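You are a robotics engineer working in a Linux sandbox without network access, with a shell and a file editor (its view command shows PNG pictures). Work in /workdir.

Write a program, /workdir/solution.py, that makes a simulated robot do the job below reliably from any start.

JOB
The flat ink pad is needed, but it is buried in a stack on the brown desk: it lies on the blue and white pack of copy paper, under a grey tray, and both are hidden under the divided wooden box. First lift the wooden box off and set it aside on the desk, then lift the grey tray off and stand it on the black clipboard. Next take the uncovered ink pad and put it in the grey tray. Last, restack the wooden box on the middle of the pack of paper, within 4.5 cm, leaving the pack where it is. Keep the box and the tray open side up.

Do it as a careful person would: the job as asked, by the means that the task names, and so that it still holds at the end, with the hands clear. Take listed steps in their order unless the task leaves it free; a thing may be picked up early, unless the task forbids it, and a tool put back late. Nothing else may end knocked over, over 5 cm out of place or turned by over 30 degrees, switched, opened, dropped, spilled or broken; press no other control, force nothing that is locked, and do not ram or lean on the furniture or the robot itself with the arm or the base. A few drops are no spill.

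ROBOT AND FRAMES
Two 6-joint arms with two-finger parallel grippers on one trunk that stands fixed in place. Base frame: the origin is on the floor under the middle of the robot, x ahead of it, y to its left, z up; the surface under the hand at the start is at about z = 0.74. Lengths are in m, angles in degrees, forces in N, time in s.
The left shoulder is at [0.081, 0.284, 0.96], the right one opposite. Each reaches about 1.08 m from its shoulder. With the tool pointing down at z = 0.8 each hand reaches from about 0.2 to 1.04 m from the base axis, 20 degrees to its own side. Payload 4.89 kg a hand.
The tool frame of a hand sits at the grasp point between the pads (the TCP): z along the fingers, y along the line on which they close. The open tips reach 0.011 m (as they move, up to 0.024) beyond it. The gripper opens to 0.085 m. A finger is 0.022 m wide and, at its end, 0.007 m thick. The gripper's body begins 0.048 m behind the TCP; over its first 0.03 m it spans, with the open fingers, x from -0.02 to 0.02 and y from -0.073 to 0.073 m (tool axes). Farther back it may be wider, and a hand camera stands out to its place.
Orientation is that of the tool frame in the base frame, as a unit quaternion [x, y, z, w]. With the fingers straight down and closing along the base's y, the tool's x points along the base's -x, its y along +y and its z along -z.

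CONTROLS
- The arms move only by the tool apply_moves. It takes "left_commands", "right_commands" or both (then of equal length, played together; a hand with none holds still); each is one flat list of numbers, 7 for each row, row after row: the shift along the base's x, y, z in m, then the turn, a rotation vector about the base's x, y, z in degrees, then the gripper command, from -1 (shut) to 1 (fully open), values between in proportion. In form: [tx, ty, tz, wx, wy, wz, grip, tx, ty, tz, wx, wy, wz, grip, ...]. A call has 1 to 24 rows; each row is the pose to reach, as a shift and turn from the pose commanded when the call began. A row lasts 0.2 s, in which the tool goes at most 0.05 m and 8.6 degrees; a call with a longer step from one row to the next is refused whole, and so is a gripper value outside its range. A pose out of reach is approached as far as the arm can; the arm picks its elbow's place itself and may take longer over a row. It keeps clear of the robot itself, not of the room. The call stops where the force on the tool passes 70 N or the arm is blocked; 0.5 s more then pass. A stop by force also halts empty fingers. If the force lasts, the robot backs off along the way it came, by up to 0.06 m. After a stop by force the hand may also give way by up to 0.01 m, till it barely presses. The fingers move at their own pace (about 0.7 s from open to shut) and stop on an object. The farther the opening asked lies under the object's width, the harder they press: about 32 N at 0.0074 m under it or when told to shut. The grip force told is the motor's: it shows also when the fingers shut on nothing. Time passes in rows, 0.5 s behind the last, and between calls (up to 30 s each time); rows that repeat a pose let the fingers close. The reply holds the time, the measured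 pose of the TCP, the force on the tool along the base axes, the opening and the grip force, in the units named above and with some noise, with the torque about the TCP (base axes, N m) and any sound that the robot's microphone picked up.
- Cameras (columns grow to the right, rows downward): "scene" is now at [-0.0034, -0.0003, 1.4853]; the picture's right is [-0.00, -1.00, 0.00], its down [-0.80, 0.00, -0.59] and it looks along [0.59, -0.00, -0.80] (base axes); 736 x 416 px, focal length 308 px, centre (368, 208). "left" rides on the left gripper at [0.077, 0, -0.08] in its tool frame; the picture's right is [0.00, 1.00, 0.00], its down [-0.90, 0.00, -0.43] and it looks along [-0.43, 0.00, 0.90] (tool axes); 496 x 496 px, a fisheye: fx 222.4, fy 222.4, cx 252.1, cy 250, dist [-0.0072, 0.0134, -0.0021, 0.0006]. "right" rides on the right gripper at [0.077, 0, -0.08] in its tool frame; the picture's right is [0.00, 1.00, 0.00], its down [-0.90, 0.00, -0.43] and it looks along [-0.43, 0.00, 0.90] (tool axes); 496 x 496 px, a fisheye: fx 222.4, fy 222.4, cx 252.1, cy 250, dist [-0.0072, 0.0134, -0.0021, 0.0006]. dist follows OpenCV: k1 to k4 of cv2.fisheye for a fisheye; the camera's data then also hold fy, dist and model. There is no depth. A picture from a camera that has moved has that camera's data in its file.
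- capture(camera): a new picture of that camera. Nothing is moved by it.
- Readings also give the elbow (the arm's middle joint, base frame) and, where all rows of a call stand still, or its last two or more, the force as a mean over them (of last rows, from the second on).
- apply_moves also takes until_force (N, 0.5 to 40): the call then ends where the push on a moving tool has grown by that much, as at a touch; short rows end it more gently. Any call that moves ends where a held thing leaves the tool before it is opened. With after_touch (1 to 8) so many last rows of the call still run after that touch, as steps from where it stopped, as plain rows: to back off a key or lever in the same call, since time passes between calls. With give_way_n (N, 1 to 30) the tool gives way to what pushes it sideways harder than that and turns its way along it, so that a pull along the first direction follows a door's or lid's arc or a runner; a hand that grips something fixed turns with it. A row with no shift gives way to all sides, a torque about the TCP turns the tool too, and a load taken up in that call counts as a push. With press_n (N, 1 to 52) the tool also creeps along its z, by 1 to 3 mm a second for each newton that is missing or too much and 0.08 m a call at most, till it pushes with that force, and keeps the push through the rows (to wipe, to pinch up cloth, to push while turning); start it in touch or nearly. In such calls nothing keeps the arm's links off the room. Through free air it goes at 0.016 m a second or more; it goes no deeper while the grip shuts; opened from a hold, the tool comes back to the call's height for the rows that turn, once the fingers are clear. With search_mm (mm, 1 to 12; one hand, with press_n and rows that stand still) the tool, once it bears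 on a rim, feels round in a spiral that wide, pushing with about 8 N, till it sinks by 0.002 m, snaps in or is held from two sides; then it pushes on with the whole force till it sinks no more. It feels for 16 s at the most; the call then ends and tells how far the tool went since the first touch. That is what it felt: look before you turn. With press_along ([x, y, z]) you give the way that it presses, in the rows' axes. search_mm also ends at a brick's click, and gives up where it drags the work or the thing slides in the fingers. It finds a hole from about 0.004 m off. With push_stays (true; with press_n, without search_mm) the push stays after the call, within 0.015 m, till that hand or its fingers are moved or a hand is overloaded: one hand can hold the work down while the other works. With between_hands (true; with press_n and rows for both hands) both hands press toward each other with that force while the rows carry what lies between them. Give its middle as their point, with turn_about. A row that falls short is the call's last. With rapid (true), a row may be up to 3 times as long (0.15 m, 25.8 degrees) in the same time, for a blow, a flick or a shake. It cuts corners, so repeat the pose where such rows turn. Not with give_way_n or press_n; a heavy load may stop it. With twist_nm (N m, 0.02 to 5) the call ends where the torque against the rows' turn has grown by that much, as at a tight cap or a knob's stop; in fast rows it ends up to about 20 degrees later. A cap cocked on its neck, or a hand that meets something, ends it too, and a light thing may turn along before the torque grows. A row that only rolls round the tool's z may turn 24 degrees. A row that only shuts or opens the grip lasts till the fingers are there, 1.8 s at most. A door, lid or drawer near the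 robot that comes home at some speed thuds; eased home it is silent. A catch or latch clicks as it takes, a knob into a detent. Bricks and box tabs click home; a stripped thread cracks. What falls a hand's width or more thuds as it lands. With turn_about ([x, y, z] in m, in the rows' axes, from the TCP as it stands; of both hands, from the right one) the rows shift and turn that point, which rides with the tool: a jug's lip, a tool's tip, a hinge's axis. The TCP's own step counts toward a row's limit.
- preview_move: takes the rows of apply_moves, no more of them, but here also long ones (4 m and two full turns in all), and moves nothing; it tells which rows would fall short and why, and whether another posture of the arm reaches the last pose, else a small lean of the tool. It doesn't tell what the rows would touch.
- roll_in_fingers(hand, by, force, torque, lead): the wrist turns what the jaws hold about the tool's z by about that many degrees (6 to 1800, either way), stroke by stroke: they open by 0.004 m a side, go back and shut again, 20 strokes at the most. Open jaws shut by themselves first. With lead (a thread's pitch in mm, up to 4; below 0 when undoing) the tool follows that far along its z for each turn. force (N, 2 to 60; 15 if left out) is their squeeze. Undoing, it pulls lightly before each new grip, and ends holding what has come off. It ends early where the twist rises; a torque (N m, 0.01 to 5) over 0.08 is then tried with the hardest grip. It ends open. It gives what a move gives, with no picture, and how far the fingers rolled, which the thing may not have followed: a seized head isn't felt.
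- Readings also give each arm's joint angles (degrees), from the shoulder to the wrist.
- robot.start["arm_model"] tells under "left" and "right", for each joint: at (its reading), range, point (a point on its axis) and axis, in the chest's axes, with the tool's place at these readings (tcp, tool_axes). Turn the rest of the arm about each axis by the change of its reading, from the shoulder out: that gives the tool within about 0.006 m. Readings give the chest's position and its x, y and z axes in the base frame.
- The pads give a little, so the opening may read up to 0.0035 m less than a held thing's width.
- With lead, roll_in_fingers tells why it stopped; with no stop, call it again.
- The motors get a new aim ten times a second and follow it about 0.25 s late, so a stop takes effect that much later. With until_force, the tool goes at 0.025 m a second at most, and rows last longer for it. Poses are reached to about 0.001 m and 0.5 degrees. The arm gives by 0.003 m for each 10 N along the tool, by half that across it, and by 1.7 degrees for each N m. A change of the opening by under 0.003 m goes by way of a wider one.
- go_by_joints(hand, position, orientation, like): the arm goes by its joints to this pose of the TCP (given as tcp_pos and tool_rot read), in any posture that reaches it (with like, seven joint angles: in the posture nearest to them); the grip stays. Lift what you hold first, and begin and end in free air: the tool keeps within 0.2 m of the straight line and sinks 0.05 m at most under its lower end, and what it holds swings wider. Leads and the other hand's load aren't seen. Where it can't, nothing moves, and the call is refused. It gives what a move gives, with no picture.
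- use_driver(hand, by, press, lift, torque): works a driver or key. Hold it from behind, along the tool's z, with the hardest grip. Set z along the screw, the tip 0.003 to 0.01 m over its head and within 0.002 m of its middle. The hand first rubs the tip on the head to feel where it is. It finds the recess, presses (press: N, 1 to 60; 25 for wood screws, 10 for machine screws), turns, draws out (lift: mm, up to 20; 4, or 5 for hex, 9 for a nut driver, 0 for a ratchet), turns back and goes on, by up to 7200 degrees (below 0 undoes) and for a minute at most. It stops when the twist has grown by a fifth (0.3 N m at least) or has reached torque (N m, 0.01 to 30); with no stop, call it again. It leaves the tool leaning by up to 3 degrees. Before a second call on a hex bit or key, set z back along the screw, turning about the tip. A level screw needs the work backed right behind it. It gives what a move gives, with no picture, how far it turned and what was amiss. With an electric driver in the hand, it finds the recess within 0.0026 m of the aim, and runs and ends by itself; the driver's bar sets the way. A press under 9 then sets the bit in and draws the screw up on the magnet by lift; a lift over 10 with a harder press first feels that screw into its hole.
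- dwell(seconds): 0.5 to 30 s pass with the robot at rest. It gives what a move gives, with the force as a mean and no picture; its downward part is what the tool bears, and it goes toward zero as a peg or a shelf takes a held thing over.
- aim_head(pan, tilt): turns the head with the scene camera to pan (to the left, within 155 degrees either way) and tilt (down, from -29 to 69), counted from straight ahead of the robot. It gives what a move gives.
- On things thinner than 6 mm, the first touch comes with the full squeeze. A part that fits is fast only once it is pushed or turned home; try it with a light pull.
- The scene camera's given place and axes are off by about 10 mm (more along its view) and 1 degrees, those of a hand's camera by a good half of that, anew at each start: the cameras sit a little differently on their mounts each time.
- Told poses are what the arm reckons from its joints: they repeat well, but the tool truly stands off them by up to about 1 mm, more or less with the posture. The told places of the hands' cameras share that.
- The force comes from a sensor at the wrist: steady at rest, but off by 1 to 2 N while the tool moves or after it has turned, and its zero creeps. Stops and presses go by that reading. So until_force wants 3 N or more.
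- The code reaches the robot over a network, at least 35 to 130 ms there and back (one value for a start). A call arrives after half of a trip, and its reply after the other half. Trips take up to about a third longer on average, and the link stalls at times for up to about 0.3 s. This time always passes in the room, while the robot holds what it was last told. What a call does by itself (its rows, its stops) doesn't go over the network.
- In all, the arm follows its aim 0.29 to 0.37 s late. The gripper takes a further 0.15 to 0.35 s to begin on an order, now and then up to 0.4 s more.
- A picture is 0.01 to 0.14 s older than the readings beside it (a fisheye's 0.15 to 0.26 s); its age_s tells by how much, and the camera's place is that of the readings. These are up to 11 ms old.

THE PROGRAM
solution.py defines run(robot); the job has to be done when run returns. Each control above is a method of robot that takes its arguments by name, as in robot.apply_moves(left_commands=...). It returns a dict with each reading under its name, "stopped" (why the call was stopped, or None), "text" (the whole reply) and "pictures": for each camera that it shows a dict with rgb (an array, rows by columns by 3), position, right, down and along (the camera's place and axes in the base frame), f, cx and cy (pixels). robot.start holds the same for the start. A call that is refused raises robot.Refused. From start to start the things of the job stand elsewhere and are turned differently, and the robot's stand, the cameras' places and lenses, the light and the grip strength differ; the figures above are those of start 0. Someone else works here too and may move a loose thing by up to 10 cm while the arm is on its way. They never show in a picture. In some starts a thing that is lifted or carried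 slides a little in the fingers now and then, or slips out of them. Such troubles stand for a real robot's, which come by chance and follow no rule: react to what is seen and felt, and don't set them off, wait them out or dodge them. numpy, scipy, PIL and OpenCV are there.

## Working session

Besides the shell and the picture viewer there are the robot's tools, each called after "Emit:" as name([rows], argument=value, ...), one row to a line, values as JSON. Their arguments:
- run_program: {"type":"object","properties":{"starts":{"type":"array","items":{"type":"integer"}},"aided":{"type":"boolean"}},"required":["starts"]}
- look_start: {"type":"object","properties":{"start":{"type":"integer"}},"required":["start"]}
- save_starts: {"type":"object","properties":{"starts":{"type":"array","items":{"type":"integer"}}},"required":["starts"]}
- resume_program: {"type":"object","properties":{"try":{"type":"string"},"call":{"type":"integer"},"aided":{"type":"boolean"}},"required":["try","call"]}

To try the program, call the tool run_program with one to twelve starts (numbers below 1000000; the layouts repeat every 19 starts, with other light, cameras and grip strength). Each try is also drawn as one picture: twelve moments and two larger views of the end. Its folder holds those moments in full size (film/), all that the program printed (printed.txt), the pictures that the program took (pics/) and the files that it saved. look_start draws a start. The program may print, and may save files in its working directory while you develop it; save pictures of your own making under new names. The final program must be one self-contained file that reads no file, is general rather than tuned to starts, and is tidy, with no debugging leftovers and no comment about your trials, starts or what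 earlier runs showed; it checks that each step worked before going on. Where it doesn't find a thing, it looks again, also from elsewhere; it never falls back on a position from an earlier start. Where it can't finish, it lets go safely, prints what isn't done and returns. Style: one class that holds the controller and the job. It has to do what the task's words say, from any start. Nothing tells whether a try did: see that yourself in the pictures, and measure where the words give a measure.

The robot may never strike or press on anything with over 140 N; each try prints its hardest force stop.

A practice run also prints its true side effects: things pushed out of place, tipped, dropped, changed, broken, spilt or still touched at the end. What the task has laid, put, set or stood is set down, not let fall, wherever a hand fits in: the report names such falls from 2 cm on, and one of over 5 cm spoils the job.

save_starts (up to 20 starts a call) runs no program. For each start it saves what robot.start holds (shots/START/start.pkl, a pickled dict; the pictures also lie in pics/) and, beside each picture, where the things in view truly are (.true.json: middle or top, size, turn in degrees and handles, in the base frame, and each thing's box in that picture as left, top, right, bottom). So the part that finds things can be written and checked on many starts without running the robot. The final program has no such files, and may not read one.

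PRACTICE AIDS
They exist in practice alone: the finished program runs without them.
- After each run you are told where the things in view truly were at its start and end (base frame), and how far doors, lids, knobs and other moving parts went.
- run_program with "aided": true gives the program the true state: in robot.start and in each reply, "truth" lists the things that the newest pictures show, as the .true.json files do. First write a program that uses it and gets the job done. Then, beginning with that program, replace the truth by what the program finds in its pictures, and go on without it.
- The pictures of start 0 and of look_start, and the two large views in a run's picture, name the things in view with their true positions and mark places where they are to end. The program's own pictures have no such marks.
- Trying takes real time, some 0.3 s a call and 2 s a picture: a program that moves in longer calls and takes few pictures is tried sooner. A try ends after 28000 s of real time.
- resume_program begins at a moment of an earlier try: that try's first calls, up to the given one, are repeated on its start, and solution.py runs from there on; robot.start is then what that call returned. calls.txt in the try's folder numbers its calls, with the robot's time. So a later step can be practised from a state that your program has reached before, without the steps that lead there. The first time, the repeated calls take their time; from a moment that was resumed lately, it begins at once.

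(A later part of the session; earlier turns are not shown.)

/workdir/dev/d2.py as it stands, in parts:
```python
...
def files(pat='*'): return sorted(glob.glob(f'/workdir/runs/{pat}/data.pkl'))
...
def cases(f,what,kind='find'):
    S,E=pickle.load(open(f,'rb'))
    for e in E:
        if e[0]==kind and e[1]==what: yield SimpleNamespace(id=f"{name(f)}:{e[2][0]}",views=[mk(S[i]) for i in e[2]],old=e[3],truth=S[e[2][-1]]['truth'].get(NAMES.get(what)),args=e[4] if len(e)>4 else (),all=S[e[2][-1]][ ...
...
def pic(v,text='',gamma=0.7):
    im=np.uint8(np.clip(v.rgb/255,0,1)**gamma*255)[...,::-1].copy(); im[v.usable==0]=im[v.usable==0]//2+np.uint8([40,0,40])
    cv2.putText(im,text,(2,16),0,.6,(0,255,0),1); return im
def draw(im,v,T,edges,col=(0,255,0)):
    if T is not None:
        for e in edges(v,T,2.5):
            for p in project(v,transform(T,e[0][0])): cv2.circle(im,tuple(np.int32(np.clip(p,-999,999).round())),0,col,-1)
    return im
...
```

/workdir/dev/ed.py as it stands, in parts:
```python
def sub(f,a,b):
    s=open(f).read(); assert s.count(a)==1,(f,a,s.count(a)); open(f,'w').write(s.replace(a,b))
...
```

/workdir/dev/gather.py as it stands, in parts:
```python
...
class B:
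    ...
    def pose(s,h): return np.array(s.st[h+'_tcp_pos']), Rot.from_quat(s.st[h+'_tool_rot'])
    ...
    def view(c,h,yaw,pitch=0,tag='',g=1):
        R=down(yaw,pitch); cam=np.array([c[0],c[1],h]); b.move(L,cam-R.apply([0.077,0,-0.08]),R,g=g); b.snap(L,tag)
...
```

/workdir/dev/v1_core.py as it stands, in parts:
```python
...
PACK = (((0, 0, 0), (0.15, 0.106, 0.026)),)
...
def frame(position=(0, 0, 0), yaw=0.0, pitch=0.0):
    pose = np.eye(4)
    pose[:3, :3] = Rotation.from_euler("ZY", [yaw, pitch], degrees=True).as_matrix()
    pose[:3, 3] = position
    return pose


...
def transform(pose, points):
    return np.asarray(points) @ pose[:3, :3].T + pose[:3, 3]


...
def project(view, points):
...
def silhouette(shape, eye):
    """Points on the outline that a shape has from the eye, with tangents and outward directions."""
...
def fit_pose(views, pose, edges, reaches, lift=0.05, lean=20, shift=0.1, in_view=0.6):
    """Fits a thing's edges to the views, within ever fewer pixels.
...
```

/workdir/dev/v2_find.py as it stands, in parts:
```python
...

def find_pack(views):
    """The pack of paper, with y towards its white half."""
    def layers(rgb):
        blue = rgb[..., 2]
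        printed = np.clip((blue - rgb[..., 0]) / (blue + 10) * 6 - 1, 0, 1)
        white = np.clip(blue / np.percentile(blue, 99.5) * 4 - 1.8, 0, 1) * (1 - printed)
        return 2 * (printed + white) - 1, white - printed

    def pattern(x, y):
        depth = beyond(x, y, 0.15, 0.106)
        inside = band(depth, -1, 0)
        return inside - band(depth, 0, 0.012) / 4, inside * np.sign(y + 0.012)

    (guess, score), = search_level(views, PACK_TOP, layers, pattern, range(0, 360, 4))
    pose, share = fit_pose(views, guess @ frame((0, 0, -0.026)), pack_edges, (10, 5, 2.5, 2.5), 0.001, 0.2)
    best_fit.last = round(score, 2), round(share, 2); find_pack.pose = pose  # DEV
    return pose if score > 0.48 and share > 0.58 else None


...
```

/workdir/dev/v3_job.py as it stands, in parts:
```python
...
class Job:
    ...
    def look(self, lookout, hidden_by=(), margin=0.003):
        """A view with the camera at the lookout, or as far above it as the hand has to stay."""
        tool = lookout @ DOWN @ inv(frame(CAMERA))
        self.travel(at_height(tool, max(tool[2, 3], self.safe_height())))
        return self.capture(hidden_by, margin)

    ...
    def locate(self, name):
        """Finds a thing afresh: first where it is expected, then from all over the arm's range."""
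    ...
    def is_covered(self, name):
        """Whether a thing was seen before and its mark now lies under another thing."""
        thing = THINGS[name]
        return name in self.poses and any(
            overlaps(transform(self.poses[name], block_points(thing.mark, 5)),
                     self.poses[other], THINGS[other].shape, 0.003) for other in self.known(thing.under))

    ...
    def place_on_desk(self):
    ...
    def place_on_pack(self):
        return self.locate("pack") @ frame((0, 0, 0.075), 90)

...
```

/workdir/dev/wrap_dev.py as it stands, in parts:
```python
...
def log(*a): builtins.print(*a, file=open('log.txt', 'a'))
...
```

```bash
cd /workdir/dev; sed -n 1,420p v3_job.py
```

```text
# ---------------------------------------------------------------- the job

OPEN = 0.085                          # the gripper's full opening
DOWN = np.diag([-1.0, 1, -1, 1])      # the tool with its fingers straight down
CAMERA = (0.077, 0, -0.08)            # the hand camera in the tool's frame
WRIST_RANGE = 120                     # how far the hand is turned about the vertical, either way
TOUCH = 5                             # the force in N that counts as a touch
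MOST_SAG = 0.02                       # a thing that sags more as it is lifted is gripped anew
STAGES = 12                           # in how many stages a thing is carried at most
HOVER = 0.07                          # from how far the hand comes in along its fingers
ROWS = 22                             # rows in one call, few enough to stay under half a turn
ATTEMPTS = 8                          # how often a thing is picked up at most in one step
PARKED = (0.55, -0.48, 1.3)           # where the right hand waits
HIGH = 1.17                           # a height at which the hand is well above the desk and its things

# Places for the camera: over the arm's whole range, around the box, and over the desk around the stack.
OVERVIEWS = [frame((x, y, HIGH - CAMERA[2])) for x in (0.45, 0.65) for y in (-0.1, 0.15, 0.4, 0.65)]
CALIBRATION_LOOKOUTS = [
    frame((0, 0.25, 0.31)), frame((0, -0.25, 0.31)), frame((0, 0, 0.33), -70), frame((0, 0, 0.33), 70),
    frame((0.04, 0, 0.27), 0, 20), frame((0, 0, 0.23))]
DESK_LOOKOUTS = [frame((0, 0.39, 0.51), -90), frame((0, -0.39, 0.51), 90)]

# What lies beneath what in the stack, and how far their middles are apart.
BENEATH = {"box": ("tray", 0.067), "tray": ("ink pad", 0.025), "ink pad": ("pack", 0.034)}

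# In each thing's own frame: lookout is where the camera goes to see it, and grasps are places for
# the TCP. The fingers come with opening, are told to close to squeeze, and stop between the two
# widths if they hold the thing. It is carried at gap above what lies beneath it. The things in
# under may come to hide the mark that it is known by.
THINGS = {
    "box": SimpleNamespace(
        shape=BOX, find=find_box, edges=box_edges, lookout=frame((0, 0, 0.29)), under=(),
        grasps=[frame((0, 0, 0.02))], spare_grasps=[],
        opening=0.045, squeeze=0.0, widths=(0.004, 0.014), gap=0.025),
    "tray": SimpleNamespace(
        shape=TRAY, find=find_tray, edges=tray_edges, lookout=frame((0, 0, 0.22)),
        under=("box", "ink pad"), mark=TRAY[0],
        grasps=[frame((x, 0, 0.0145), 90) for x in (-0.079, 0.079)],
        spare_grasps=[frame((0, y, 0.0145)) for y in (-0.109, 0.109)],
        opening=0.034, squeeze=0.0, widths=(0.001, 0.008), gap=0.02),
    "ink pad": SimpleNamespace(
        shape=PAD, find=find_pad, edges=pad_edges, lookout=frame((0, -0.02, 0.17)), under=(),
        grasps=[frame((0, -0.034, 0))], spare_grasps=[frame((-0.015, -0.032, 0)), frame((0.015, -0.036, 0))],
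        opening=OPEN, squeeze=0.063, widths=(0.069, 0.08), gap=0.013),
    "clipboard": SimpleNamespace(
        shape=BOARD, find=find_board, lookout=frame((0.1, 0, 0.28), 90), under=("box", "tray"),
        mark=((0.11, 0, 0), (0.02, 0.055, 0))),
    "pack": SimpleNamespace(
        shape=PACK, find=find_pack, lookout=frame((0, 0, 0.34), 90), under=("box", "tray"),
        mark=PACK[0]),
}


class Job:
    """Drives the left arm through the job, looking before and after each step."""

    def __init__(self, robot):
        self.robot = robot
        self.state = robot.start
        self.gain = white_balance(robot.start["pictures"]["left"])
        self.mount = np.eye(4)
        self.opening = OPEN
        self.poses = {}
        self.expected = {}
        self.free_place = None
        self.held = None
        self.in_hand = None

    def run(self):
        steps = [
            ("set the wooden box aside on the desk", "box", self.place_on_desk),
            ("stand the grey tray on the clipboard", "tray", self.place_on_clipboard),
            ("put the ink pad in the tray", "ink pad", self.place_in_tray),
            ("restack the box on the pack of paper", "box", self.place_on_pack),
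        ]
        to_do = list(steps)
        try:
            self.park_right_arm()
            self.calibrate()
            while to_do:
                self.put(*to_do[0][1:])
                print("Done:", to_do.pop(0)[0])
            for step in steps[1:3]:
                to_do = [step]
                self.put(*step[1:], set_down=True)
            print("The job is done.")
        except (RuntimeError, self.robot.Refused) as reason:
            print(f"Stopped: {reason}. Not done: {'; '.join(step[0] for step in to_do)}.")
        self.clear_hand()

    # ------------------------------------------------------------ moving

    def tool(self, hand="left"):
        pose = frame(self.state[f"{hand}_tcp_pos"])
        pose[:3, :3] = Rotation.from_quat(self.state[f"{hand}_tool_rot"]).as_matrix()
        return pose

    def move(self, *targets, step=0.04, hand="left", **options):
        """Moves a hand straight from pose to pose, by step each row; tells whether nothing stopped it."""
        path = [self.tool(hand)]
        for target in targets:
            path += line(path[-1], target, step)
        for first in range(0, len(path) - 1, ROWS):
            start, *poses = path[first:first + ROWS + 1]
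            rows = [[*(pose - start)[:3, 3], *turn_between(start, pose).as_rotvec(degrees=True),
                     2 * self.opening / OPEN - 1] for pose in poses]
            self.state = self.robot.apply_moves(**{f"{hand}_commands": np.ravel(rows).tolist()}, **options)
            if self.state["stopped"]:
                return False
        return True

    def feel(self, *targets):
        """Moves the hand slowly from pose to pose; tells whether a touch stopped it on the way."""
        return not self.move(*targets, step=0.004, until_force=TOUCH)

    def set_opening(self, opening):
        self.opening = opening
        self.state = self.robot.apply_moves(left_commands=[0, 0, 0, 0, 0, 0, 2 * opening / OPEN - 1])

    def safe_height(self):
        """A height at which the empty hand passes over all known things."""
        return max(map(self.top, self.poses), default=DESK_Z) + 0.045

    def travel(self, target, opening=OPEN):
        """Takes the empty hand up, across and down to a pose; tells whether it got there."""
        if self.tool()[2, 3] < self.safe_height() - 0.005:
            self.move(at_height(self.tool(), self.safe_height()))
        self.opening = opening
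        height = max(self.tool()[2, 3], target[2, 3])
        arrived = self.move(at_height(self.tool(), height), at_height(target, height), target)
        return arrived and distance(self.tool(), target) < 0.005

    def park_right_arm(self):
        self.move(at_height(self.tool("right"), PARKED[2]), frame(PARKED) @ DOWN, hand="right")

    def clear_hand(self):
        """Sets down whatever is still held, and raises the hand."""
        if self.is_holding():
            self.let_go(resting=False)
        self.move(at_height(self.tool(), HIGH))

    # ------------------------------------------------------------ looking

    def capture(self, hidden_by=(), margin=0.003):
        """A view from the hand camera, without the gripper and the named things."""
        self.state = self.robot.dwell(seconds=0.5)
        view = make_view(self.robot.capture(camera="left")["pictures"]["left"], self.mount, self.gain)
        view = without(view, self.tool(), gripper_shape(self.state["left_grip_width"]), margin)
        for name in self.known(hidden_by):
            view = without(view, self.poses[name], THINGS[name].shape)
        return view

    def look(self, lookout, hidden_by=(), margin=0.003):
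        """A view with the camera at the lookout, or as far above it as the hand has to stay."""
        tool = lookout @ DOWN @ inv(frame(CAMERA))
        self.travel(at_height(tool, max(tool[2, 3], self.safe_height())))
        return self.capture(hidden_by, margin)

    def lookout_for(self, name, pose):
        """The lookout above a thing, turned whichever way round is easier for the wrist."""
        lookout = level(pose) @ THINGS[name].lookout
        yaws = [yaw for yaw in wrap(yaw_of(lookout) + np.array([0, 180])) if abs(yaw) <= WRIST_RANGE]
        return frame(lookout[:3, 3], min(yaws, key=lambda yaw: abs(yaw - yaw_of(self.tool()))))

    def sight(self, name, lookout):
        """Looks for a thing from both sides of a lookout, then from above it, then from close by."""
        thing = THINGS[name]
        for _ in range(4):
            views = [self.look(lookout @ frame((0.025 * side, 0.04 * side, 0)), thing.under) for side in (-1, 1)]
            pose = thing.find(views)
            if pose is None:
                return None
            before, lookout = lookout, self.lookout_for(name, pose)
            if distance(lookout, before) > 0.15:
                lookout = at_height(lookout, max(lookout[2, 3], before[2, 3]))
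            elif distance(lookout, before) < 0.06 and before[2, 3] - lookout[2, 3] < 0.1:
                return pose
        return None

    def locate(self, name):
        """Finds a thing afresh: first where it is expected, then from all over the arm's range."""
        expected = self.poses.get(name, self.expected.get(name))
        pose = None if expected is None else self.sight(name, self.lookout_for(name, expected))
        if pose is None and self.is_covered(name):
            return self.poses[name]
        near = self.tool() if expected is None else expected
        lookouts = sorted(OVERVIEWS, key=lambda lookout: distance(lookout, near))
        while pose is None and lookouts:
            pose = self.sight(name, lookouts.pop(0))
        if pose is None:
            raise RuntimeError(f"the {name} was not found")
        self.poses[name] = pose
        if name in BENEATH:
            lower, depth = BENEATH[name]
            self.expected.setdefault(lower, level(pose) @ frame((0, 0, -depth)))
        return pose

    def note_pack(self):
        """Adds the pack to the known things, if it can be seen, so that the hand keeps clear of it."""
        if "pack" not in self.poses:
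            pose = self.sight("pack", self.lookout_for("pack", at_height(self.expected["tray"], PACK_TOP)))
            if pose is not None:
                self.poses["pack"] = pose

    def known(self, names):
        return [name for name in names if name in self.poses]

    def top(self, name):
        return corners(self.poses[name], THINGS[name].shape)[:, 2].max()

    def is_covered(self, name):
        """Whether a thing was seen before and its mark now lies under another thing."""
        thing = THINGS[name]
        return name in self.poses and any(
            overlaps(transform(self.poses[name], block_points(thing.mark, 5)),
                     self.poses[other], THINGS[other].shape, 0.003) for other in self.known(thing.under))

    def calibrate(self):
        """Finds how the hand camera sits on its mount by looking at the box from several sides."""
        for _ in range(3):
            box = self.locate("box")
            views = [self.look(frame(box[:3, 3]) @ lookout, margin=0.012) for lookout in CALIBRATION_LOOKOUTS]
            mount, share = fit_mount(views, box)
            if share > 0.88:
                self.mount = mount
                return
        raise RuntimeError("the views of the box do not agree with each other")

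    def is_unmoved(self, name):
        """Whether a picture from where the hand is shows a thing's edges where they were."""
        thing, pose = THINGS[name], self.poses[name]
        now, share = fit_pose([self.capture(thing.under)], pose, thing.edges, (12, 6, 2.5), 0.003, 1, in_view=0.25)
        return share > 0.7 and distance(now, pose) < 0.005

    # ------------------------------------------------------------ where things go

    def place_on_desk(self):
        box = self.poses["box"]
        standing = at_height(level(box), DESK_Z + 0.049)
        if self.free_place is None or not stands_at(box, standing):
            stack = frame([*self.expected["tray"][:2, 3], DESK_Z])
            place = find_free_desk([self.look(stack @ lookout, ["box"]) for lookout in DESK_LOOKOUTS], stack)
            if place is not None:
                self.free_place = at_height(place, standing[2, 3])
        if self.free_place is None:
            raise RuntimeError("no free place for the box was found on the desk")
        return self.free_place

    def place_on_clipboard(self):
        """On the clipboard, beside its clip; or back on the stack for now, if the tray may be hiding it."""
        try:
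            return self.locate("clipboard") @ frame((-0.036, 0, 0.0195), 90)
        except RuntimeError:
            if distance(self.poses["tray"], self.expected["tray"]) < 0.05:
                raise
            return self.expected["tray"]

    def place_in_tray(self):
        return level(self.locate("tray")) @ frame((0, 0, TRAY_FLOOR + 0.008))

    def place_on_pack(self):
        return self.locate("pack") @ frame((0, 0, 0.075), 90)

    # ------------------------------------------------------------ handling

    def put(self, name, find_place, set_down=False):
        """Carries a thing to its place until it has been set down there and is seen to be there."""
        missed = []
        for attempt in itertools.count():
            pose, place = self.locate(name), find_place()
            if set_down and stands_at(pose, place) or attempt > 3 and stands_at(pose, place, 0.04):
                return
            if attempt == ATTEMPTS:
                raise RuntimeError(f"the {name} could not be brought to its place")
            if name != "box":
                self.note_pack()
            grasp, place = self.choose_grasp(name, place, missed)
            gripped = self.pick(name, grasp)
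            if not gripped:
                missed.append(pose @ grasp)
            set_down = gripped and self.carry(name, place)

    def choose_grasp(self, name, place, missed):
        """The grasp, and which way round the thing ends: with room, little turning and no earlier miss."""
        thing, pose = THINGS[name], self.poses[name]
        hand = corners(np.eye(4), gripper_shape(thing.opening))
        spots = [(spot, 0) for spot in thing.grasps] + [(spot, 0.03) for spot in thing.spare_grasps]
        options = []
        for (spot, cost), flip, turn in itertools.product(spots, (0, 180), (0, 180)):
            grasp, end = spot @ frame(yaw=flip) @ DOWN, place @ frame(yaw=turn)
            tools = pose @ grasp, end @ grasp
            first, last = map(yaw_of, tools)
            cost += 0.01 * max(abs(first), abs(last), WRIST_RANGE) + 5e-5 * abs(first) + 1e-4 * abs(last - first)
            cost += 0.04 * sum(distance(tools[0], tool) < 0.006 for tool in missed)
            cost -= sum(min(0.025, clearance(transform(tool, hand), self.poses[other], THINGS[other].shape))
                        for tool in tools for other in self.known(("box", "pack")) if other != name)
            options.append((cost, grasp, end))
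        return min(options, key=lambda option: option[0])[1:]

    def is_holding(self):
        return self.held is not None and self.state["left_grip_width"] > THINGS[self.held].widths[0]

    def held_pose(self):
        return self.tool() @ self.in_hand

    def reach(self, name, target, watch):
        """Sets the open fingers round a thing; with watch, only while it is still seen at its place."""
        if not self.travel(target @ frame((0, 0, -HOVER)), THINGS[name].opening):
            return False
        if watch and not self.is_unmoved(name):
            return False
        if self.feel(target):
            self.move(self.tool() @ frame((0, 0, -0.004)))  # the fingers grow longer as they close
        if norm((self.tool() - target)[:3, 3]) > 0.024 or (watch and not self.is_unmoved(name)):
            self.withdraw()
            return False
        return True

    def pick(self, name, grasp):
        """Closes the fingers on a thing; tells whether they hold it."""
        thing, pose = THINGS[name], self.poses[name]
        if not self.reach(name, pose @ grasp, watch=True):
            if distance(self.locate(name), pose) > 0.003 or not self.reach(name, pose @ grasp, watch=False):
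                return False
        self.held = name
        self.set_opening(thing.squeeze)
        self.in_hand = inv(self.tool()) @ pose
        if not self.is_holding() or self.state["left_grip_width"] > thing.widths[1]:
            self.set_opening(thing.opening)
            self.withdraw()
        return self.held is not None

    def carry(self, name, place):
        """Takes the held thing to a place, or else back; tells whether it stands at the place."""
        self.move(self.route(place)[0], step=0.015)
        resting = set_down = self.bring(place)
        if self.is_holding() and not set_down:
            print(f"The {name} has slid in the fingers or is blocked; putting it back.")
            resting = self.bring(self.poses[name])
        self.poses[name] = self.held_pose()
        if not self.is_holding():
            print(f"The {name} slipped out of the fingers.")
        self.let_go(resting)
        return set_down

    def route(self, place, extra=0.0):
        """Tool poses that take the held thing to above a place, just clear of all that is still ahead."""
        thing = THINGS[self.held]
        body = thing.shape[0]
        tops = {name: self.top(name) for name in self.poses}
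        tops[self.held] = corners(self.poses[self.held], [body])[::2, 2].max()  # what it lay on
        ground = DESK_Z + 0.02 if "pack" in self.poses else PACK_TOP
        start, end = (at_height(level(pose), 0) @ inv(self.in_hand) for pose in (self.held_pose(), place))
        route = []
        for tool in end, *line(end, start, 0.008, 3):
            points = transform(tool @ self.in_hand, block_points(body, 13))
            ground = max([ground] + [top for name, top in tops.items()
                                     if overlaps(points, self.poses[name], THINGS[name].shape, 0.02)])
            route.insert(0, frame((0, 0, ground + thing.gap + extra - points[:, 2].min())) @ tool)
        return route

    def measure_sag(self):
        """How much lower the held thing hangs than it was gripped; the most allowed if that is not seen."""
        thing, gripped = THINGS[self.held], self.held_pose()
        view = self.capture()
        sags = []
        for slide in (0, 0.015, 0.03, 0.045):
            pose, share = fit_pose([view], frame((0, 0, -slide)) @ gripped, thing.edges, (16, 8, 4, 2.5), 0.02, 2, 0.001)
            sag = max(0, corners(gripped, thing.shape)[:, 2].min() - corners(pose, thing.shape)[:, 2].min())
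            sags.append((sag, share - 3 * sag))
        return best_fit(sags + [(MOST_SAG, 0.38)], 0)

    def bring(self, place):
        """Feels its way to a place in stages and lowers the held thing; tells whether it stands there.

        The hand goes higher where the thing has sagged or catches on something.
        """
        origin, extra = self.poses[self.held], 0
        for _ in range(STAGES):
            sag, now = self.measure_sag(), self.held_pose()
            if not self.is_holding() or (sag > MOST_SAG and distance(now, origin) < distance(now, place)):
                break
            route = self.route(place, max(sag - 0.004, 0) + extra)
            if len(route) > 2 and self.feel(*route[:ROWS // 2]):
                extra += 0.02
            elif len(route) <= ROWS // 2 and self.is_holding():
                target = place @ inv(self.in_hand)
                touched = self.feel(target, frame((0, 0, -0.02)) @ target)
                short = self.held_pose()[2, 3] - sag - place[2, 3]
                return touched and self.is_holding() and short < 0.02
        return False

    def let_go(self, resting):
        """Opens the fingers, once what they hold rests on something, and draws the hand back."""
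        if self.is_holding() and not resting:
            self.feel(at_height(self.tool(), DESK_Z))
        if self.is_holding():
            self.set_opening(THINGS[self.held].opening)
        self.withdraw()

    def withdraw(self):
        """Draws the hand back along its fingers, going on if a late stop ends the move."""
        self.held = None
        target = self.tool() @ frame((0, 0, -HOVER))
        if not self.move(target, step=0.02):
            self.move(target, step=0.02)


def run(robot):
    Job(robot).run()
```

```bash
cd /workdir/dev; sed -n 421,900p v3_job.py; cat build.py wrap_dev.py
```

```text
import sys,re
s=''.join(open(f'/workdir/dev/{f}.py').read() for f in ('v1_core','v2_find','v3_job'))
if len(sys.argv)>1:
    s+=f"\nDROPS={dict(zip(['place_on_desk','place_on_clipboard','place_in_tray','place_on_pack'],map(int,sys.argv[1])))}\nSPAN={sys.argv[2] if len(sys.argv)>2 else (0.2,0.9)}\n"+open('/workdir/dev/wrap_dev.py').read()
else: s=''.join(l for l in s.splitlines(True) if '# DEV' not in l)
open('/workdir/solution.py','w').write(s); compile(s,'solution.py','exec'); print(len(s.splitlines()),'lines')


# ================= dev wrapper
import builtins, pickle, time, traceback
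def log(*a): builtins.print(*a, file=open('log.txt', 'a'))
def print(*a): log('>>', *a); builtins.print(*a) if not a[0].startswith('Done') else None
def show(T): return None if T is None else f"{T[:3,3].round(4)} yaw {yaw_of(T):.1f} tilt {tilt_of(T):.1f}"
NAMES = {'box': 'divided box', 'tray': 'ball tray', 'ink pad': 'ink pad', 'clipboard': 'clipboard', 'pack': 'ream of paper'}
class Spy:
    def __init__(s, robot): s.r = robot; s.start = robot.start; s.Refused = robot.Refused; s.truth = {}; s.pic = None; s.drop = None
    def note(s, r):
        t = r.get('truth') or []
        for x in (t.get('things', []) if isinstance(t, dict) else t): s.truth[x['name']] = x
        return r
    def dwell(s, **k): return s.r.dwell(**k)
    def capture(s, **k): r = s.note(s.r.capture(**k)); s.pic = r['pictures']['left']; return r
    def apply_moves(s, **k):
        h = 'left' if 'left_commands' in k else 'right'
        rows = np.array(k[h + '_commands']).reshape(-1, 7)
        if s.drop is not None and norm(rows[-1, :2]) < s.drop: s.drop -= norm(rows[-1, :2])
        elif s.drop is not None:
            n = max(1, int(len(rows) * s.drop / norm(rows[-1, :2]))); rows = rows[:n + 1].copy(); g = rows[0, 6]; rows[-1:, 6] = 1 if g > 0 else -0.3; s.drop = None
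            r = s.r.apply_moves(left_commands=rows.ravel().tolist()); log('  INJECTED DROP')
            s.r.apply_moves(left_commands=[0, 0, 0.02, 0, 0, 0, rows[-1, 6], 0, 0, 0.04, 0, 0, 0, rows[-1, 6]])
            r = dict(s.r.apply_moves(left_commands=[0, 0, 0, 0, 0, 0, g])); r['stopped'] = 'injected'
            return r
        r = s.r.apply_moves(**k)
        log(f"    {h[0]} t{r['t']} n{len(rows)} {r[h+'_tcp_pos']} F{r[h+'_wrist_force']} w{r[h+'_grip_width']} {r[h+'_grasp_force']} {(r['stopped'] or '')[:90]}")
        return r
class Dev(Job):
    def __init__(s, robot): super().__init__(robot); s.shots = []; s.events = []; s.dropped = {}; s.rng = np.random.default_rng()
    def capture(s, hidden_by=(), margin=0.003):
        v = super().capture(hidden_by, margin)
        s.shots.append(dict(pic=s.robot.pic, usable=v.usable, mount=s.mount, gain=s.gain, truth=dict(s.robot.truth), tool=s.tool(), width=s.state['left_grip_width'], poses=dict(s.poses)))
        v.index = len(s.shots) - 1
        return v
    def is_unmoved(s, name):
        r = super().is_unmoved(name); log('  unmoved', name, r); s.events.append(('hover', name, [len(s.shots) - 1], s.poses[name])); return r
    def measure_sag(s):
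        G = s.tool() @ s.in_hand; r = super().measure_sag(); t = s.robot.truth.get(NAMES[s.held])
        log('  sag', s.held, len(s.shots) - 1, f'{r*1e3:.1f}', best_fit.last, t and f"true {((t['centre']-G[:3,3])*1e3).round(1)} tilt {t['tilt']} ({tilt_of(G):.1f}) z {t['centre'][2]}"); s.events.append(('sag', s.held, [len(s.shots) - 1], G)); return r
    def put(s, name, find_place, **k): s.step = find_place.__name__; log('PUT', name, s.step); return super().put(name, find_place, **k)
    def carry(s, name, place):
        if s.dropped.get(s.step, 0) < 1 and DROPS.get(s.step) == 9:
            s.dropped[s.step] = 99; dest = {'tray': 'clipboard', 'ink pad': 'tray', 'box': 'pack'}[name]
            a = np.radians(yaw_of(s.poses[dest]) + s.rng.uniform(-40, 40) if name == 'tray' else s.rng.uniform(0, 360)); d = frame(np.array([np.cos(a), np.sin(a), 0]) * s.rng.uniform(0.06, 0.1))
            place = d @ place; s.poses[dest] = d @ s.poses[dest]; log('  INJECTED SHIFT', d[:2, 3])
        log('  carry', name, show(place))
        if s.dropped.get(s.step, 0) < DROPS.get(s.step, 0) and distance(place, s.poses[name]) > 0.05:
            s.dropped[s.step] = s.dropped.get(s.step, 0) + 1; s.robot.drop = s.rng.uniform(*SPAN) * distance(place, s.poses[name])
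        r = super().carry(name, place); s.robot.drop = None; log('  carried', r); return r
def run(robot):
    job = Dev(Spy(robot))
    def spy(name, fn):
        def find(views, *a):
            t0 = time.process_time(); T = fn(views, *a); t = job.robot.truth.get(NAMES.get(name)); err = ''
            if t and T is not None: err = f"err {((T[:3,3]-t['centre'])*1e3).round(1)} {wrap(yaw_of(T)-t['yaw'],360 if name in ('ink pad','clipboard') else 180):.1f} truetilt {t['tilt']}"
            elif t: err = f"TRUE {t['centre']} {t['yaw']} {t['tilt']}"
            log('  find', name, [v.index for v in views], show(T), np.array(best_fit.last).ravel()[:4], err, f"{time.process_time()-t0:.1f}s")
            job.events.append(('find', name, [v.index for v in views], T, a)); return T
        return find
    for name, thing in THINGS.items(): thing.find = spy(name, thing.find)
    globals()['find_free_desk'] = spy('desk', find_free_desk)
    try: job.run()
    finally: pickle.dump((job.shots, job.events), open('data.pkl', 'wb'))
```

```bash
cd /workdir; ls runs | tail -15; for d in runs/025*; do echo == $d; grep -v '^    ' $d/log.txt | grep -E 'unmoved .* False|>>|INJECTED|carried|None' | cut -c1-170; done
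```

```text
022_start2
022_start21
023_start12
024_start0
024_start15
024_start19
024_start2
024_start21
024_start26
024_start30
024_start31
025_start33
025_start35
025_start39
025_start43
== runs/025_start33
  carried True
>> Done: set the wooden box aside on the desk
  INJECTED SHIFT [-0.06050843  0.032868  ]
>> The tray slipped out of the fingers.
  carried False
  carried True
>> Done: stand the grey tray on the clipboard
  INJECTED SHIFT [-0.0707629  -0.00881969]
>> The ink pad slipped out of the fingers.
  carried False
  carried True
>> Done: put the ink pad in the tray
  INJECTED SHIFT [-0.06164422 -0.05244273]
  carried True
  find pack [86, 87] None [0.4  0.02] TRUE [0.5, 0.13, 0.766] 0.0 0 1.3s
>> Done: restack the box on the pack of paper
>> The job is done.
== runs/025_start35
  carried True
>> Done: set the wooden box aside on the desk
  INJECTED SHIFT [-0.05701966 -0.06776951]
  carried True
  find clipboard [40, 41] None [0.478 0.444 0.443 0.421] TRUE [0.42, 0.369, 0.746] -165.0 0 3.3s
  find clipboard [42, 43] None [0.531 0.529 0.511 0.416] TRUE [0.42, 0.369, 0.746] -165.0 0 2.7s
  find clipboard [44, 45] None [0.463 0.458 0.406 0.326] TRUE [0.42, 0.369, 0.746] -165.0 0 3.1s
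  find clipboard [46, 47] None [0.532 0.517 0.408 0.266] TRUE [0.42, 0.369, 0.746] -165.0 0 2.1s
  find clipboard [48, 49] None [0.433 0.416 0.407 0.373] TRUE [0.42, 0.369, 0.746] -165.0 0 3.4s
  find clipboard [50, 51] None [0.449 0.445 0.342 0.338] TRUE [0.42, 0.369, 0.746] -165.0 0 3.2s
  find clipboard [52, 53] None [0.454 0.395 0.377 0.368] TRUE [0.42, 0.369, 0.746] -165.0 0 2.3s
  find clipboard [54, 55] None [0.449 0.449 0.423 0.421] TRUE [0.42, 0.369, 0.746] -165.0 0 2.5s
  find clipboard [56, 57] None [0.423 0.412 0.411 0.403] TRUE [0.42, 0.369, 0.746] -165.0 0 3.1s
  unmoved tray False
  carried True
  carried True
>> Done: stand the grey tray on the clipboard
  INJECTED SHIFT [ 0.07893474 -0.05977664]
>> The ink pad has slid in the fingers or is blocked; putting it back.
  carried False
  carried True
>> Done: put the ink pad in the tray
  INJECTED SHIFT [-0.05428054  0.0713051 ]
  carried True
  find pack [122, 123] None [0.46 0.56] TRUE [0.5, 0.13, 0.766] 0.0 0 1.4s
>> Done: restack the box on the pack of paper
  find tray [124, 125] None [0.4   0.304 0.256 0.186] TRUE [0.455, 0.378, 0.761] -75.0 0 2.9s
  find tray [130, 131] None [0.359 0.332 0.201 0.105] TRUE [0.455, 0.378, 0.761] -75.0 0 2.9s
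>> The job is done.
== runs/025_start39
  carried True
>> Done: set the wooden box aside on the desk
  INJECTED SHIFT [-0.04828475 -0.04040165]
  carried True
  find clipboard [40, 41] None [0.411 0.383 0.334 0.325] TRUE [0.401, 0.369, 0.746] -164.0 0 3.1s
  find clipboard [42, 43] None [0.545 0.53  0.356 0.312] TRUE [0.401, 0.369, 0.746] -164.0 0 2.8s
  find clipboard [44, 45] None [0.479 0.441 0.399 0.398] TRUE [0.401, 0.369, 0.746] -164.0 0 2.9s
  find clipboard [46, 47] None [0.533 0.507 0.441 0.407] TRUE [0.401, 0.369, 0.746] -164.0 0 2.2s
  find clipboard [48, 49] None [0.486 0.44  0.439 0.372] TRUE [0.401, 0.369, 0.746] -164.0 0 3.4s
  find clipboard [50, 51] None [0.4   0.344 0.337 0.334] TRUE [0.401, 0.369, 0.746] -164.0 0 3.5s
  find clipboard [52, 53] None [0.466 0.452 0.44  0.396] TRUE [0.401, 0.369, 0.746] -164.0 0 2.2s
  find clipboard [54, 55] None [0.399 0.384 0.366 0.364] TRUE [0.401, 0.369, 0.746] -164.0 0 3.2s
  find clipboard [56, 57] None [0.47  0.47  0.422 0.358] TRUE [0.401, 0.369, 0.746] -164.0 0 3.0s
  carried True
  carried True
>> Done: stand the grey tray on the clipboard
  INJECTED SHIFT [-0.0296809   0.05437872]
>> The ink pad has slid in the fingers or is blocked; putting it back.
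  carried False
>> The ink pad slipped out of the fingers.
  carried False
  carried True
>> Done: put the ink pad in the tray
  INJECTED SHIFT [0.05348831 0.06163364]
  carried True
  find pack [132, 133] None [0.45 0.61] TRUE [0.5, 0.13, 0.766] 0.0 0 1.2s
>> Done: restack the box on the pack of paper
>> The job is done.
== runs/025_start43
  carried True
>> Done: set the wooden box aside on the desk
  INJECTED SHIFT [ 0.04522303 -0.05795245]
>> The tray slipped out of the fingers.
  carried False
  carried True
>> Done: stand the grey tray on the clipboard
  INJECTED SHIFT [ 0.08321355 -0.03219475]
>> The ink pad has slid in the fingers or is blocked; putting it back.
  carried False
  unmoved ink pad False
  carried True
>> Done: put the ink pad in the tray
  INJECTED SHIFT [ 0.09548318 -0.02893976]
  carried True
  find pack [104, 105] None [0.35 0.84] TRUE [0.65, 0.32, 0.766] -180.0 0 1.3s
>> Done: restack the box on the pack of paper
>> The job is done.
```

```bash
cd /workdir; cat dev/d2.py; cat dev/ed.py; tail -5 runs/024_start0/calls.txt | cut -c1-200
```

```text
import pickle,sys,cv2,glob,os,time,numpy as np
sys.path.insert(0,'/workdir/dev'); from sheet import sheet
np.set_printoptions(suppress=True,linewidth=200); cv2.setNumThreads(1)
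for _f in sorted(glob.glob('/workdir/dev/v[123]_*.py')): exec(compile(open(_f).read(),_f,'exec'))
NAMES = {'box': 'divided box', 'tray': 'ball tray', 'ink pad': 'ink pad', 'clipboard': 'clipboard', 'pack': 'ream of paper'}
def files(pat='*'): return sorted(glob.glob(f'/workdir/runs/{pat}/data.pkl'))
def name(f): return f.split('/')[-2].replace('_start','/')
def mk(s):
    v=make_view(s['pic'],s['mount'],s['gain']); v.usable=s['usable']; v.shot=s; return v
def cases(f,what,kind='find'):
    S,E=pickle.load(open(f,'rb'))
    for e in E:
        if e[0]==kind and e[1]==what: yield SimpleNamespace(id=f"{name(f)}:{e[2][0]}",views=[mk(S[i]) for i in e[2]],old=e[3],truth=S[e[2][-1]]['truth'].get(NAMES.get(what)),args=e[4] if len(e)>4 else (),all=S[e[2][-1]]['truth'])
def case(id,what,kind='find'):
    return [c for c in cases('/workdir/runs/'+id.split(':')[0].replace('/','_start')+'/data.pkl',what,kind) if c.id==id][0]
def pic(v,text='',gamma=0.7):
    im=np.uint8(np.clip(v.rgb/255,0,1)**gamma*255)[...,::-1].copy(); im[v.usable==0]=im[v.usable==0]//2+np.uint8([40,0,40])
    cv2.putText(im,text,(2,16),0,.6,(0,255,0),1); return im
def draw(im,v,T,edges,col=(0,255,0)):
    if T is not None:
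        for e in edges(v,T,2.5):
            for p in project(v,transform(T,e[0][0])): cv2.circle(im,tuple(np.int32(np.clip(p,-999,999).round())),0,col,-1)
    return im
def err(T,t,per=180): return np.r_[(T[:3,3]-t['centre'])*1e3,wrap(yaw_of(T)-t['yaw'],per),tilt_of(T)-t['tilt']].round(1)
def sub(f,a,b):
    s=open(f).read(); assert s.count(a)==1,(f,a,s.count(a)); open(f,'w').write(s.replace(a,b))
def between(f,a,b,new):
    s=open(f).read(); i=s.index(a); j=s.index(b,i); open(f,'w').write(s[:i]+new+s[j:])
255 426.4 s capture
256 428.1 s apply_moves
257 429.1 s dwell
258 429.2 s capture
259 434.2 s apply_moves
```

```bash
cd /workdir/dev; cp v2_find.py v2_find.bak; cp v3_job.py v3_job.bak; cp v1_core.py v1_core.bak
python3 - <<'E'
from ed import *
sub('v2_find.py','''def find_pack(views):''','''def pack_outline(view, pose, reach):
    return [(silhouette(PACK, (inv(pose) @ view.camera)[:3, 3]), np.log(view.rgb[..., 2] + 10), 0.15)]


def find_pack(views):''')
sub('v3_job.py','''    def place_on_pack(self):
        return self.locate("pack") @ frame((0, 0, 0.075), 90)
''','''    def place_on_pack(self):
        """On the middle of the pack; or aside once more, if the box hides a pack that has been moved."""
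        pack = self.locate("pack")
        if self.is_covered("pack") and not self.pack_in_doubt and not self.shows_under_box(pack):
            self.pack_in_doubt = True
            return self.place_on_desk()
        return pack @ frame((0, 0, 0.075), 90)
''')
sub('v3_job.py','''        self.free_place = None
        self.held''','''        self.free_place = None
        self.pack_in_doubt = False
        self.held''')
sub('v3_job.py','''    # ------------------------------------------------------------ where things go
''','''    def shows_under_box(self, pack):
        """Whether the pack's long sides show under the box at this pose."""
        views = [self.look(frame(transform(pack, (0, y, 0.4))), ["box"]) for y in (-0.26, 0.26)]
        share = fit_pose(views, pack, pack_outline, (4, 2.5), 0.001, 0.2, in_view=0.2)[1]
        log('  under box', [v.index for v in views], share); self.events.append(('under', 'pack', [v.index for v in views], pack))  # DEV
        return share > 0.7

    # ------------------------------------------------------------ where things go
''')
E
python3 build.py 0009
```

```text
1053 lines
```

Emit:
run_program(starts=[33], aided=true)

```text
start 33: the program ran to its end; ended at 591 s after 349 calls; force stops 0; side effects: none; picture: runs/026_start33/film.png
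truly, at the start (base frame, m): divided box middle [0.555, 0.137, 0.892], turned 0.0 degrees; brown desk middle [0.52, -0.415, 0.37], turned -90.0 degrees; ball tray middle [0.55, 0.132, 0.825], turned 0.0 degrees; clipboard middle [0.571, 0.389, 0.746], turned 176.0 degrees; ream of paper middle [0.5, 0.13, 0.766], turned 0.0 degrees; clipboard clip middle [0.47, 0.396, 0.751], turned to -0.0 degrees (shut 0.0, open 30.0); computer mouse middle [0.479, -0.278, 0.758], turned -78.0 degrees; computer power button middle [0.427, -0.385, 0.817], slid to -0.0 (shut 0.0, open 0.003)
truly, at the end (base frame, m): divided box middle [0.5, 0.13, 0.841], turned 90.0 degrees; brown desk middle [0.52, -0.415, 0.37], turned -90.0 degrees; ball tray middle [0.606, 0.387, 0.761], turned -94.0 degrees; clipboard middle [0.571, 0.389, 0.746], turned 176.0 degrees; ink pad middle [0.604, 0.389, 0.757], turned 86.0 degrees; ream of paper middle [0.5, 0.13, 0.766], turned 0.0 degrees; computer screen middle [0.442, -0.57, 0.964], turned to -0.2 degrees (shut 0.0, open 12.0); clipboard clip middle [0.47, 0.396, 0.751], turned to -0.0 degrees (shut 0.0, open 30.0)
truly, parts that move: clipboard clip turns from 0 (shut) to 30 (open) degrees: -0 at the start, -0 to -0 on the way, -0 at the end; computer power button slides from 0 (shut) to 3 (open) mm: -0 at the start, -0 to -0 on the way, -0 at the end; computer screen turns from 0 (shut) to 12 (open) degrees: -0.2 at the start, -0.2 to -0.2 on the way, -0.2 at the end
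The job is done.
```

```bash
cd /workdir/dev; export OMP_NUM_THREADS=1; grep -v '^    ' ../runs/026_start33/log.txt | sed -n '/place_on_pack/,$p' | cut -c1-200
cat > u1.py <<'E'
from d2 import *
ims=[]
for f in files(sys.argv[1]):
    for c in cases(f,'pack','under'):
        sh=fit_pose(c.views,c.old,pack_outline,(4,2.5),0.001,0.2,in_view=0.2)[1]
        for v in c.views:
            im=draw(pic(v,''),v,c.old,pack_outline)
            p=project(v,c.old[:3,3]); x,y=np.int32(np.clip(p-130,0,496-260))
            im=cv2.resize(im[y:y+260,x:x+260],None,fx=2,fy=2); cv2.putText(im,f'{c.id} {sh:.2f}',(2,16),0,.6,(0,255,0),1); ims.append(im)
cv2.imwrite('/tmp/u1.png',np.vstack([np.hstack(ims[i:i+2]) for i in range(0,len(ims),2)]))
E
python3 u1.py '026*'
```

```text
PUT box place_on_pack
  find box [57, 58] [ 0.5389 -0.1283  0.7888] yaw 84.1 tilt 0.4 [1. 1. 1. 1.] err [-0.1 -0.3 -0.2] 0.1 truetilt 0 1.9s
  find pack [59, 60] [0.5008 0.1305 0.7668] yaw -0.1 tilt 0.1 [1.87 1.  ] err [0.8 0.5 0.8] -0.1 truetilt 0 1.3s
  unmoved box True
  unmoved box True
  INJECTED SHIFT [ 0.06258992 -0.06311012]
  carry box [0.5633 0.0673 0.8418] yaw 89.9 tilt 0.1
  sag box 63 0.1 [0.681, 0.675, 0.675, 0.651, 0.38] true [-0.4 -0.5 -0.2] tilt 0 (0.4) z 0.867
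  sag box 64 1.0 [0.679, 0.673, 0.672, 0.672, 0.38] true [-0.6  0.2 -0. ] tilt 1 (0.5) z 0.868
  sag box 65 0.3 [0.69, 0.689, 0.689, 0.681, 0.38] true [-0.8 -0.1  0.1] tilt 0 (0.2) z 0.867
  carried True
  find box [66, 67] [0.5633 0.0672 0.8404] yaw 89.8 tilt 0.4 [1. 1. 1. 1.] err [ 0.3  0.2 -0.6] -0.2 truetilt 0 1.6s
  find pack [68, 69] None [0.43 0.57] TRUE [0.5, 0.13, 0.766] 0.0 0 2.0s
  under box [70, 71] 0.0546875
  find desk [72, 73] [ 0.5285 -0.1344  0.74  ] yaw 90.0 tilt 0.0 [0.045 0.015 0.011 0.01 ]  0.9s
  unmoved box True
  unmoved box True
  carry box [ 0.5285 -0.1344  0.789 ] yaw 90.0 tilt 0.0
  sag box 76 0.0 [0.675, 0.675, 0.673, 0.673, 0.38] true [-0.6 -0.7  0.5] tilt 0 (0.4) z 0.867
  sag box 77 0.8 [0.672, 0.672, 0.672, 0.672, 0.38] true [-0.9  0.4  0.7] tilt 1 (0.1) z 0.869
  sag box 78 0.2 [0.674, 0.674, 0.674, 0.674, 0.38] true [-0.4 -0.4  0.7] tilt 1 (0.2) z 0.867
  carried True
  find box [79, 80] [ 0.5293 -0.1343  0.7888] yaw 89.9 tilt 0.4 [1. 1. 1. 1.] err [ 0.3 -0.3 -0.2] -0.1 truetilt 0 0.7s
  find pack [81, 82] [0.5009 0.1301 0.7669] yaw -0.0 tilt 0.2 [1.87 1.  ] err [0.9 0.1 0.9] -0.0 truetilt 0 1.0s
  find pack [83, 84] [0.5009 0.1304 0.7667] yaw -0.1 tilt 0.1 [1.9 1. ] err [0.9 0.4 0.7] -0.1 truetilt 0 1.5s
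  unmoved box True
  unmoved box True
  carry box [0.5007 0.1303 0.8417] yaw 89.9 tilt 0.1
  sag box 87 1.1 [0.694, 0.694, 0.694, 0.694, 0.38] true [-0.1 -0.1  0.2] tilt 1 (0.2) z 0.867
  sag box 88 1.2 [0.7, 0.694, 0.694, 0.693, 0.38] true [-0.6 -0.4  0.3] tilt 1 (0.2) z 0.868
  sag box 89 0.0 [0.705, 0.698, 0.697, 0.69, 0.38] true [-0.6 -0.3 -0.4] tilt 0 (0.5) z 0.866
  sag box 90 0.6 [0.695, 0.695, 0.688, 0.687, 0.38] true [-0.9 -0.6  0.2] tilt 1 (0.3) z 0.868
  carried True
  find box [91, 92] [0.4997 0.13   0.8411] yaw 90.4 tilt 0.3 [1. 1. 1. 1.] err [-0.3 -0.   0.1] 0.4 truetilt 0 0.8s
  find pack [93, 94] None [0.19 0.05] TRUE [0.5, 0.13, 0.766] 0.0 0 1.5s
>> Done: restack the box on the pack of paper
PUT tray place_on_clipboard
  find tray [95, 96] [0.6056 0.3881 0.7628] yaw 85.8 tilt 0.4 [0.957 0.327 0.258 0.202] err [-0.4  1.1  1.8] -0.2 truetilt 0 3.1s
  find clipboard [97, 98] [0.5715 0.3896 0.7418] yaw 175.9 tilt 0.0 [0.825 0.825 0.824 0.649] err [ 0.5  0.6 -4.2] -0.1 truetilt 0 3.2s
PUT ink pad place_in_tray
  find ink pad [99, 100] [0.6051 0.3894 0.7552] yaw 85.9 tilt 1.5 [0.946 0.944 0.773 0.77 ] err [ 1.1  0.4 -1.8] -0.1 truetilt 0 0.5s
  find tray [101, 102] [0.6056 0.3882 0.7628] yaw 85.8 tilt 0.4 [0.948 0.338 0.317 0.256] err [-0.4  1.2  1.8] -0.2 truetilt 0 2.7s
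>> The job is done.
```

View /tmp/u1.png

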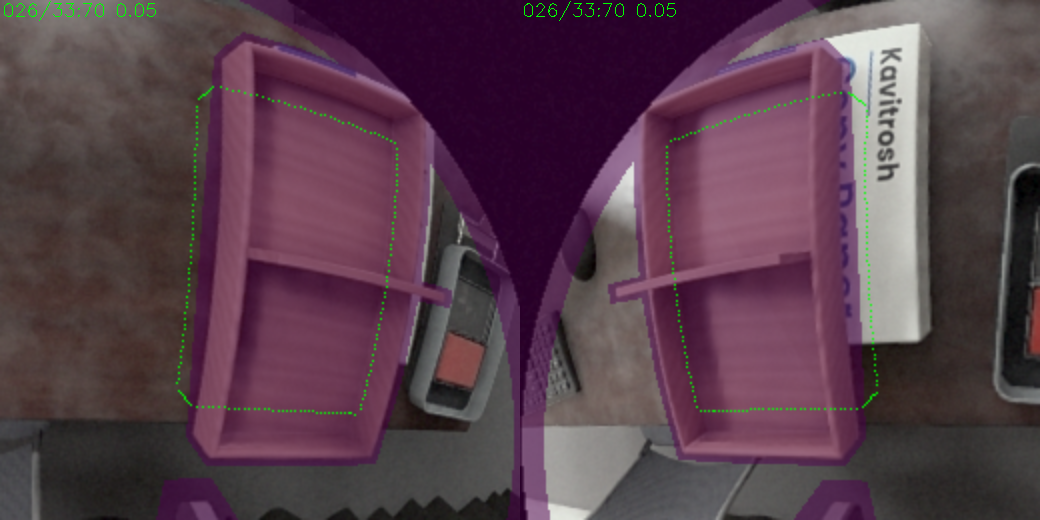

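```bash
cd /workdir/dev; python3 build.py 0000
```

```text
1053 lines
```

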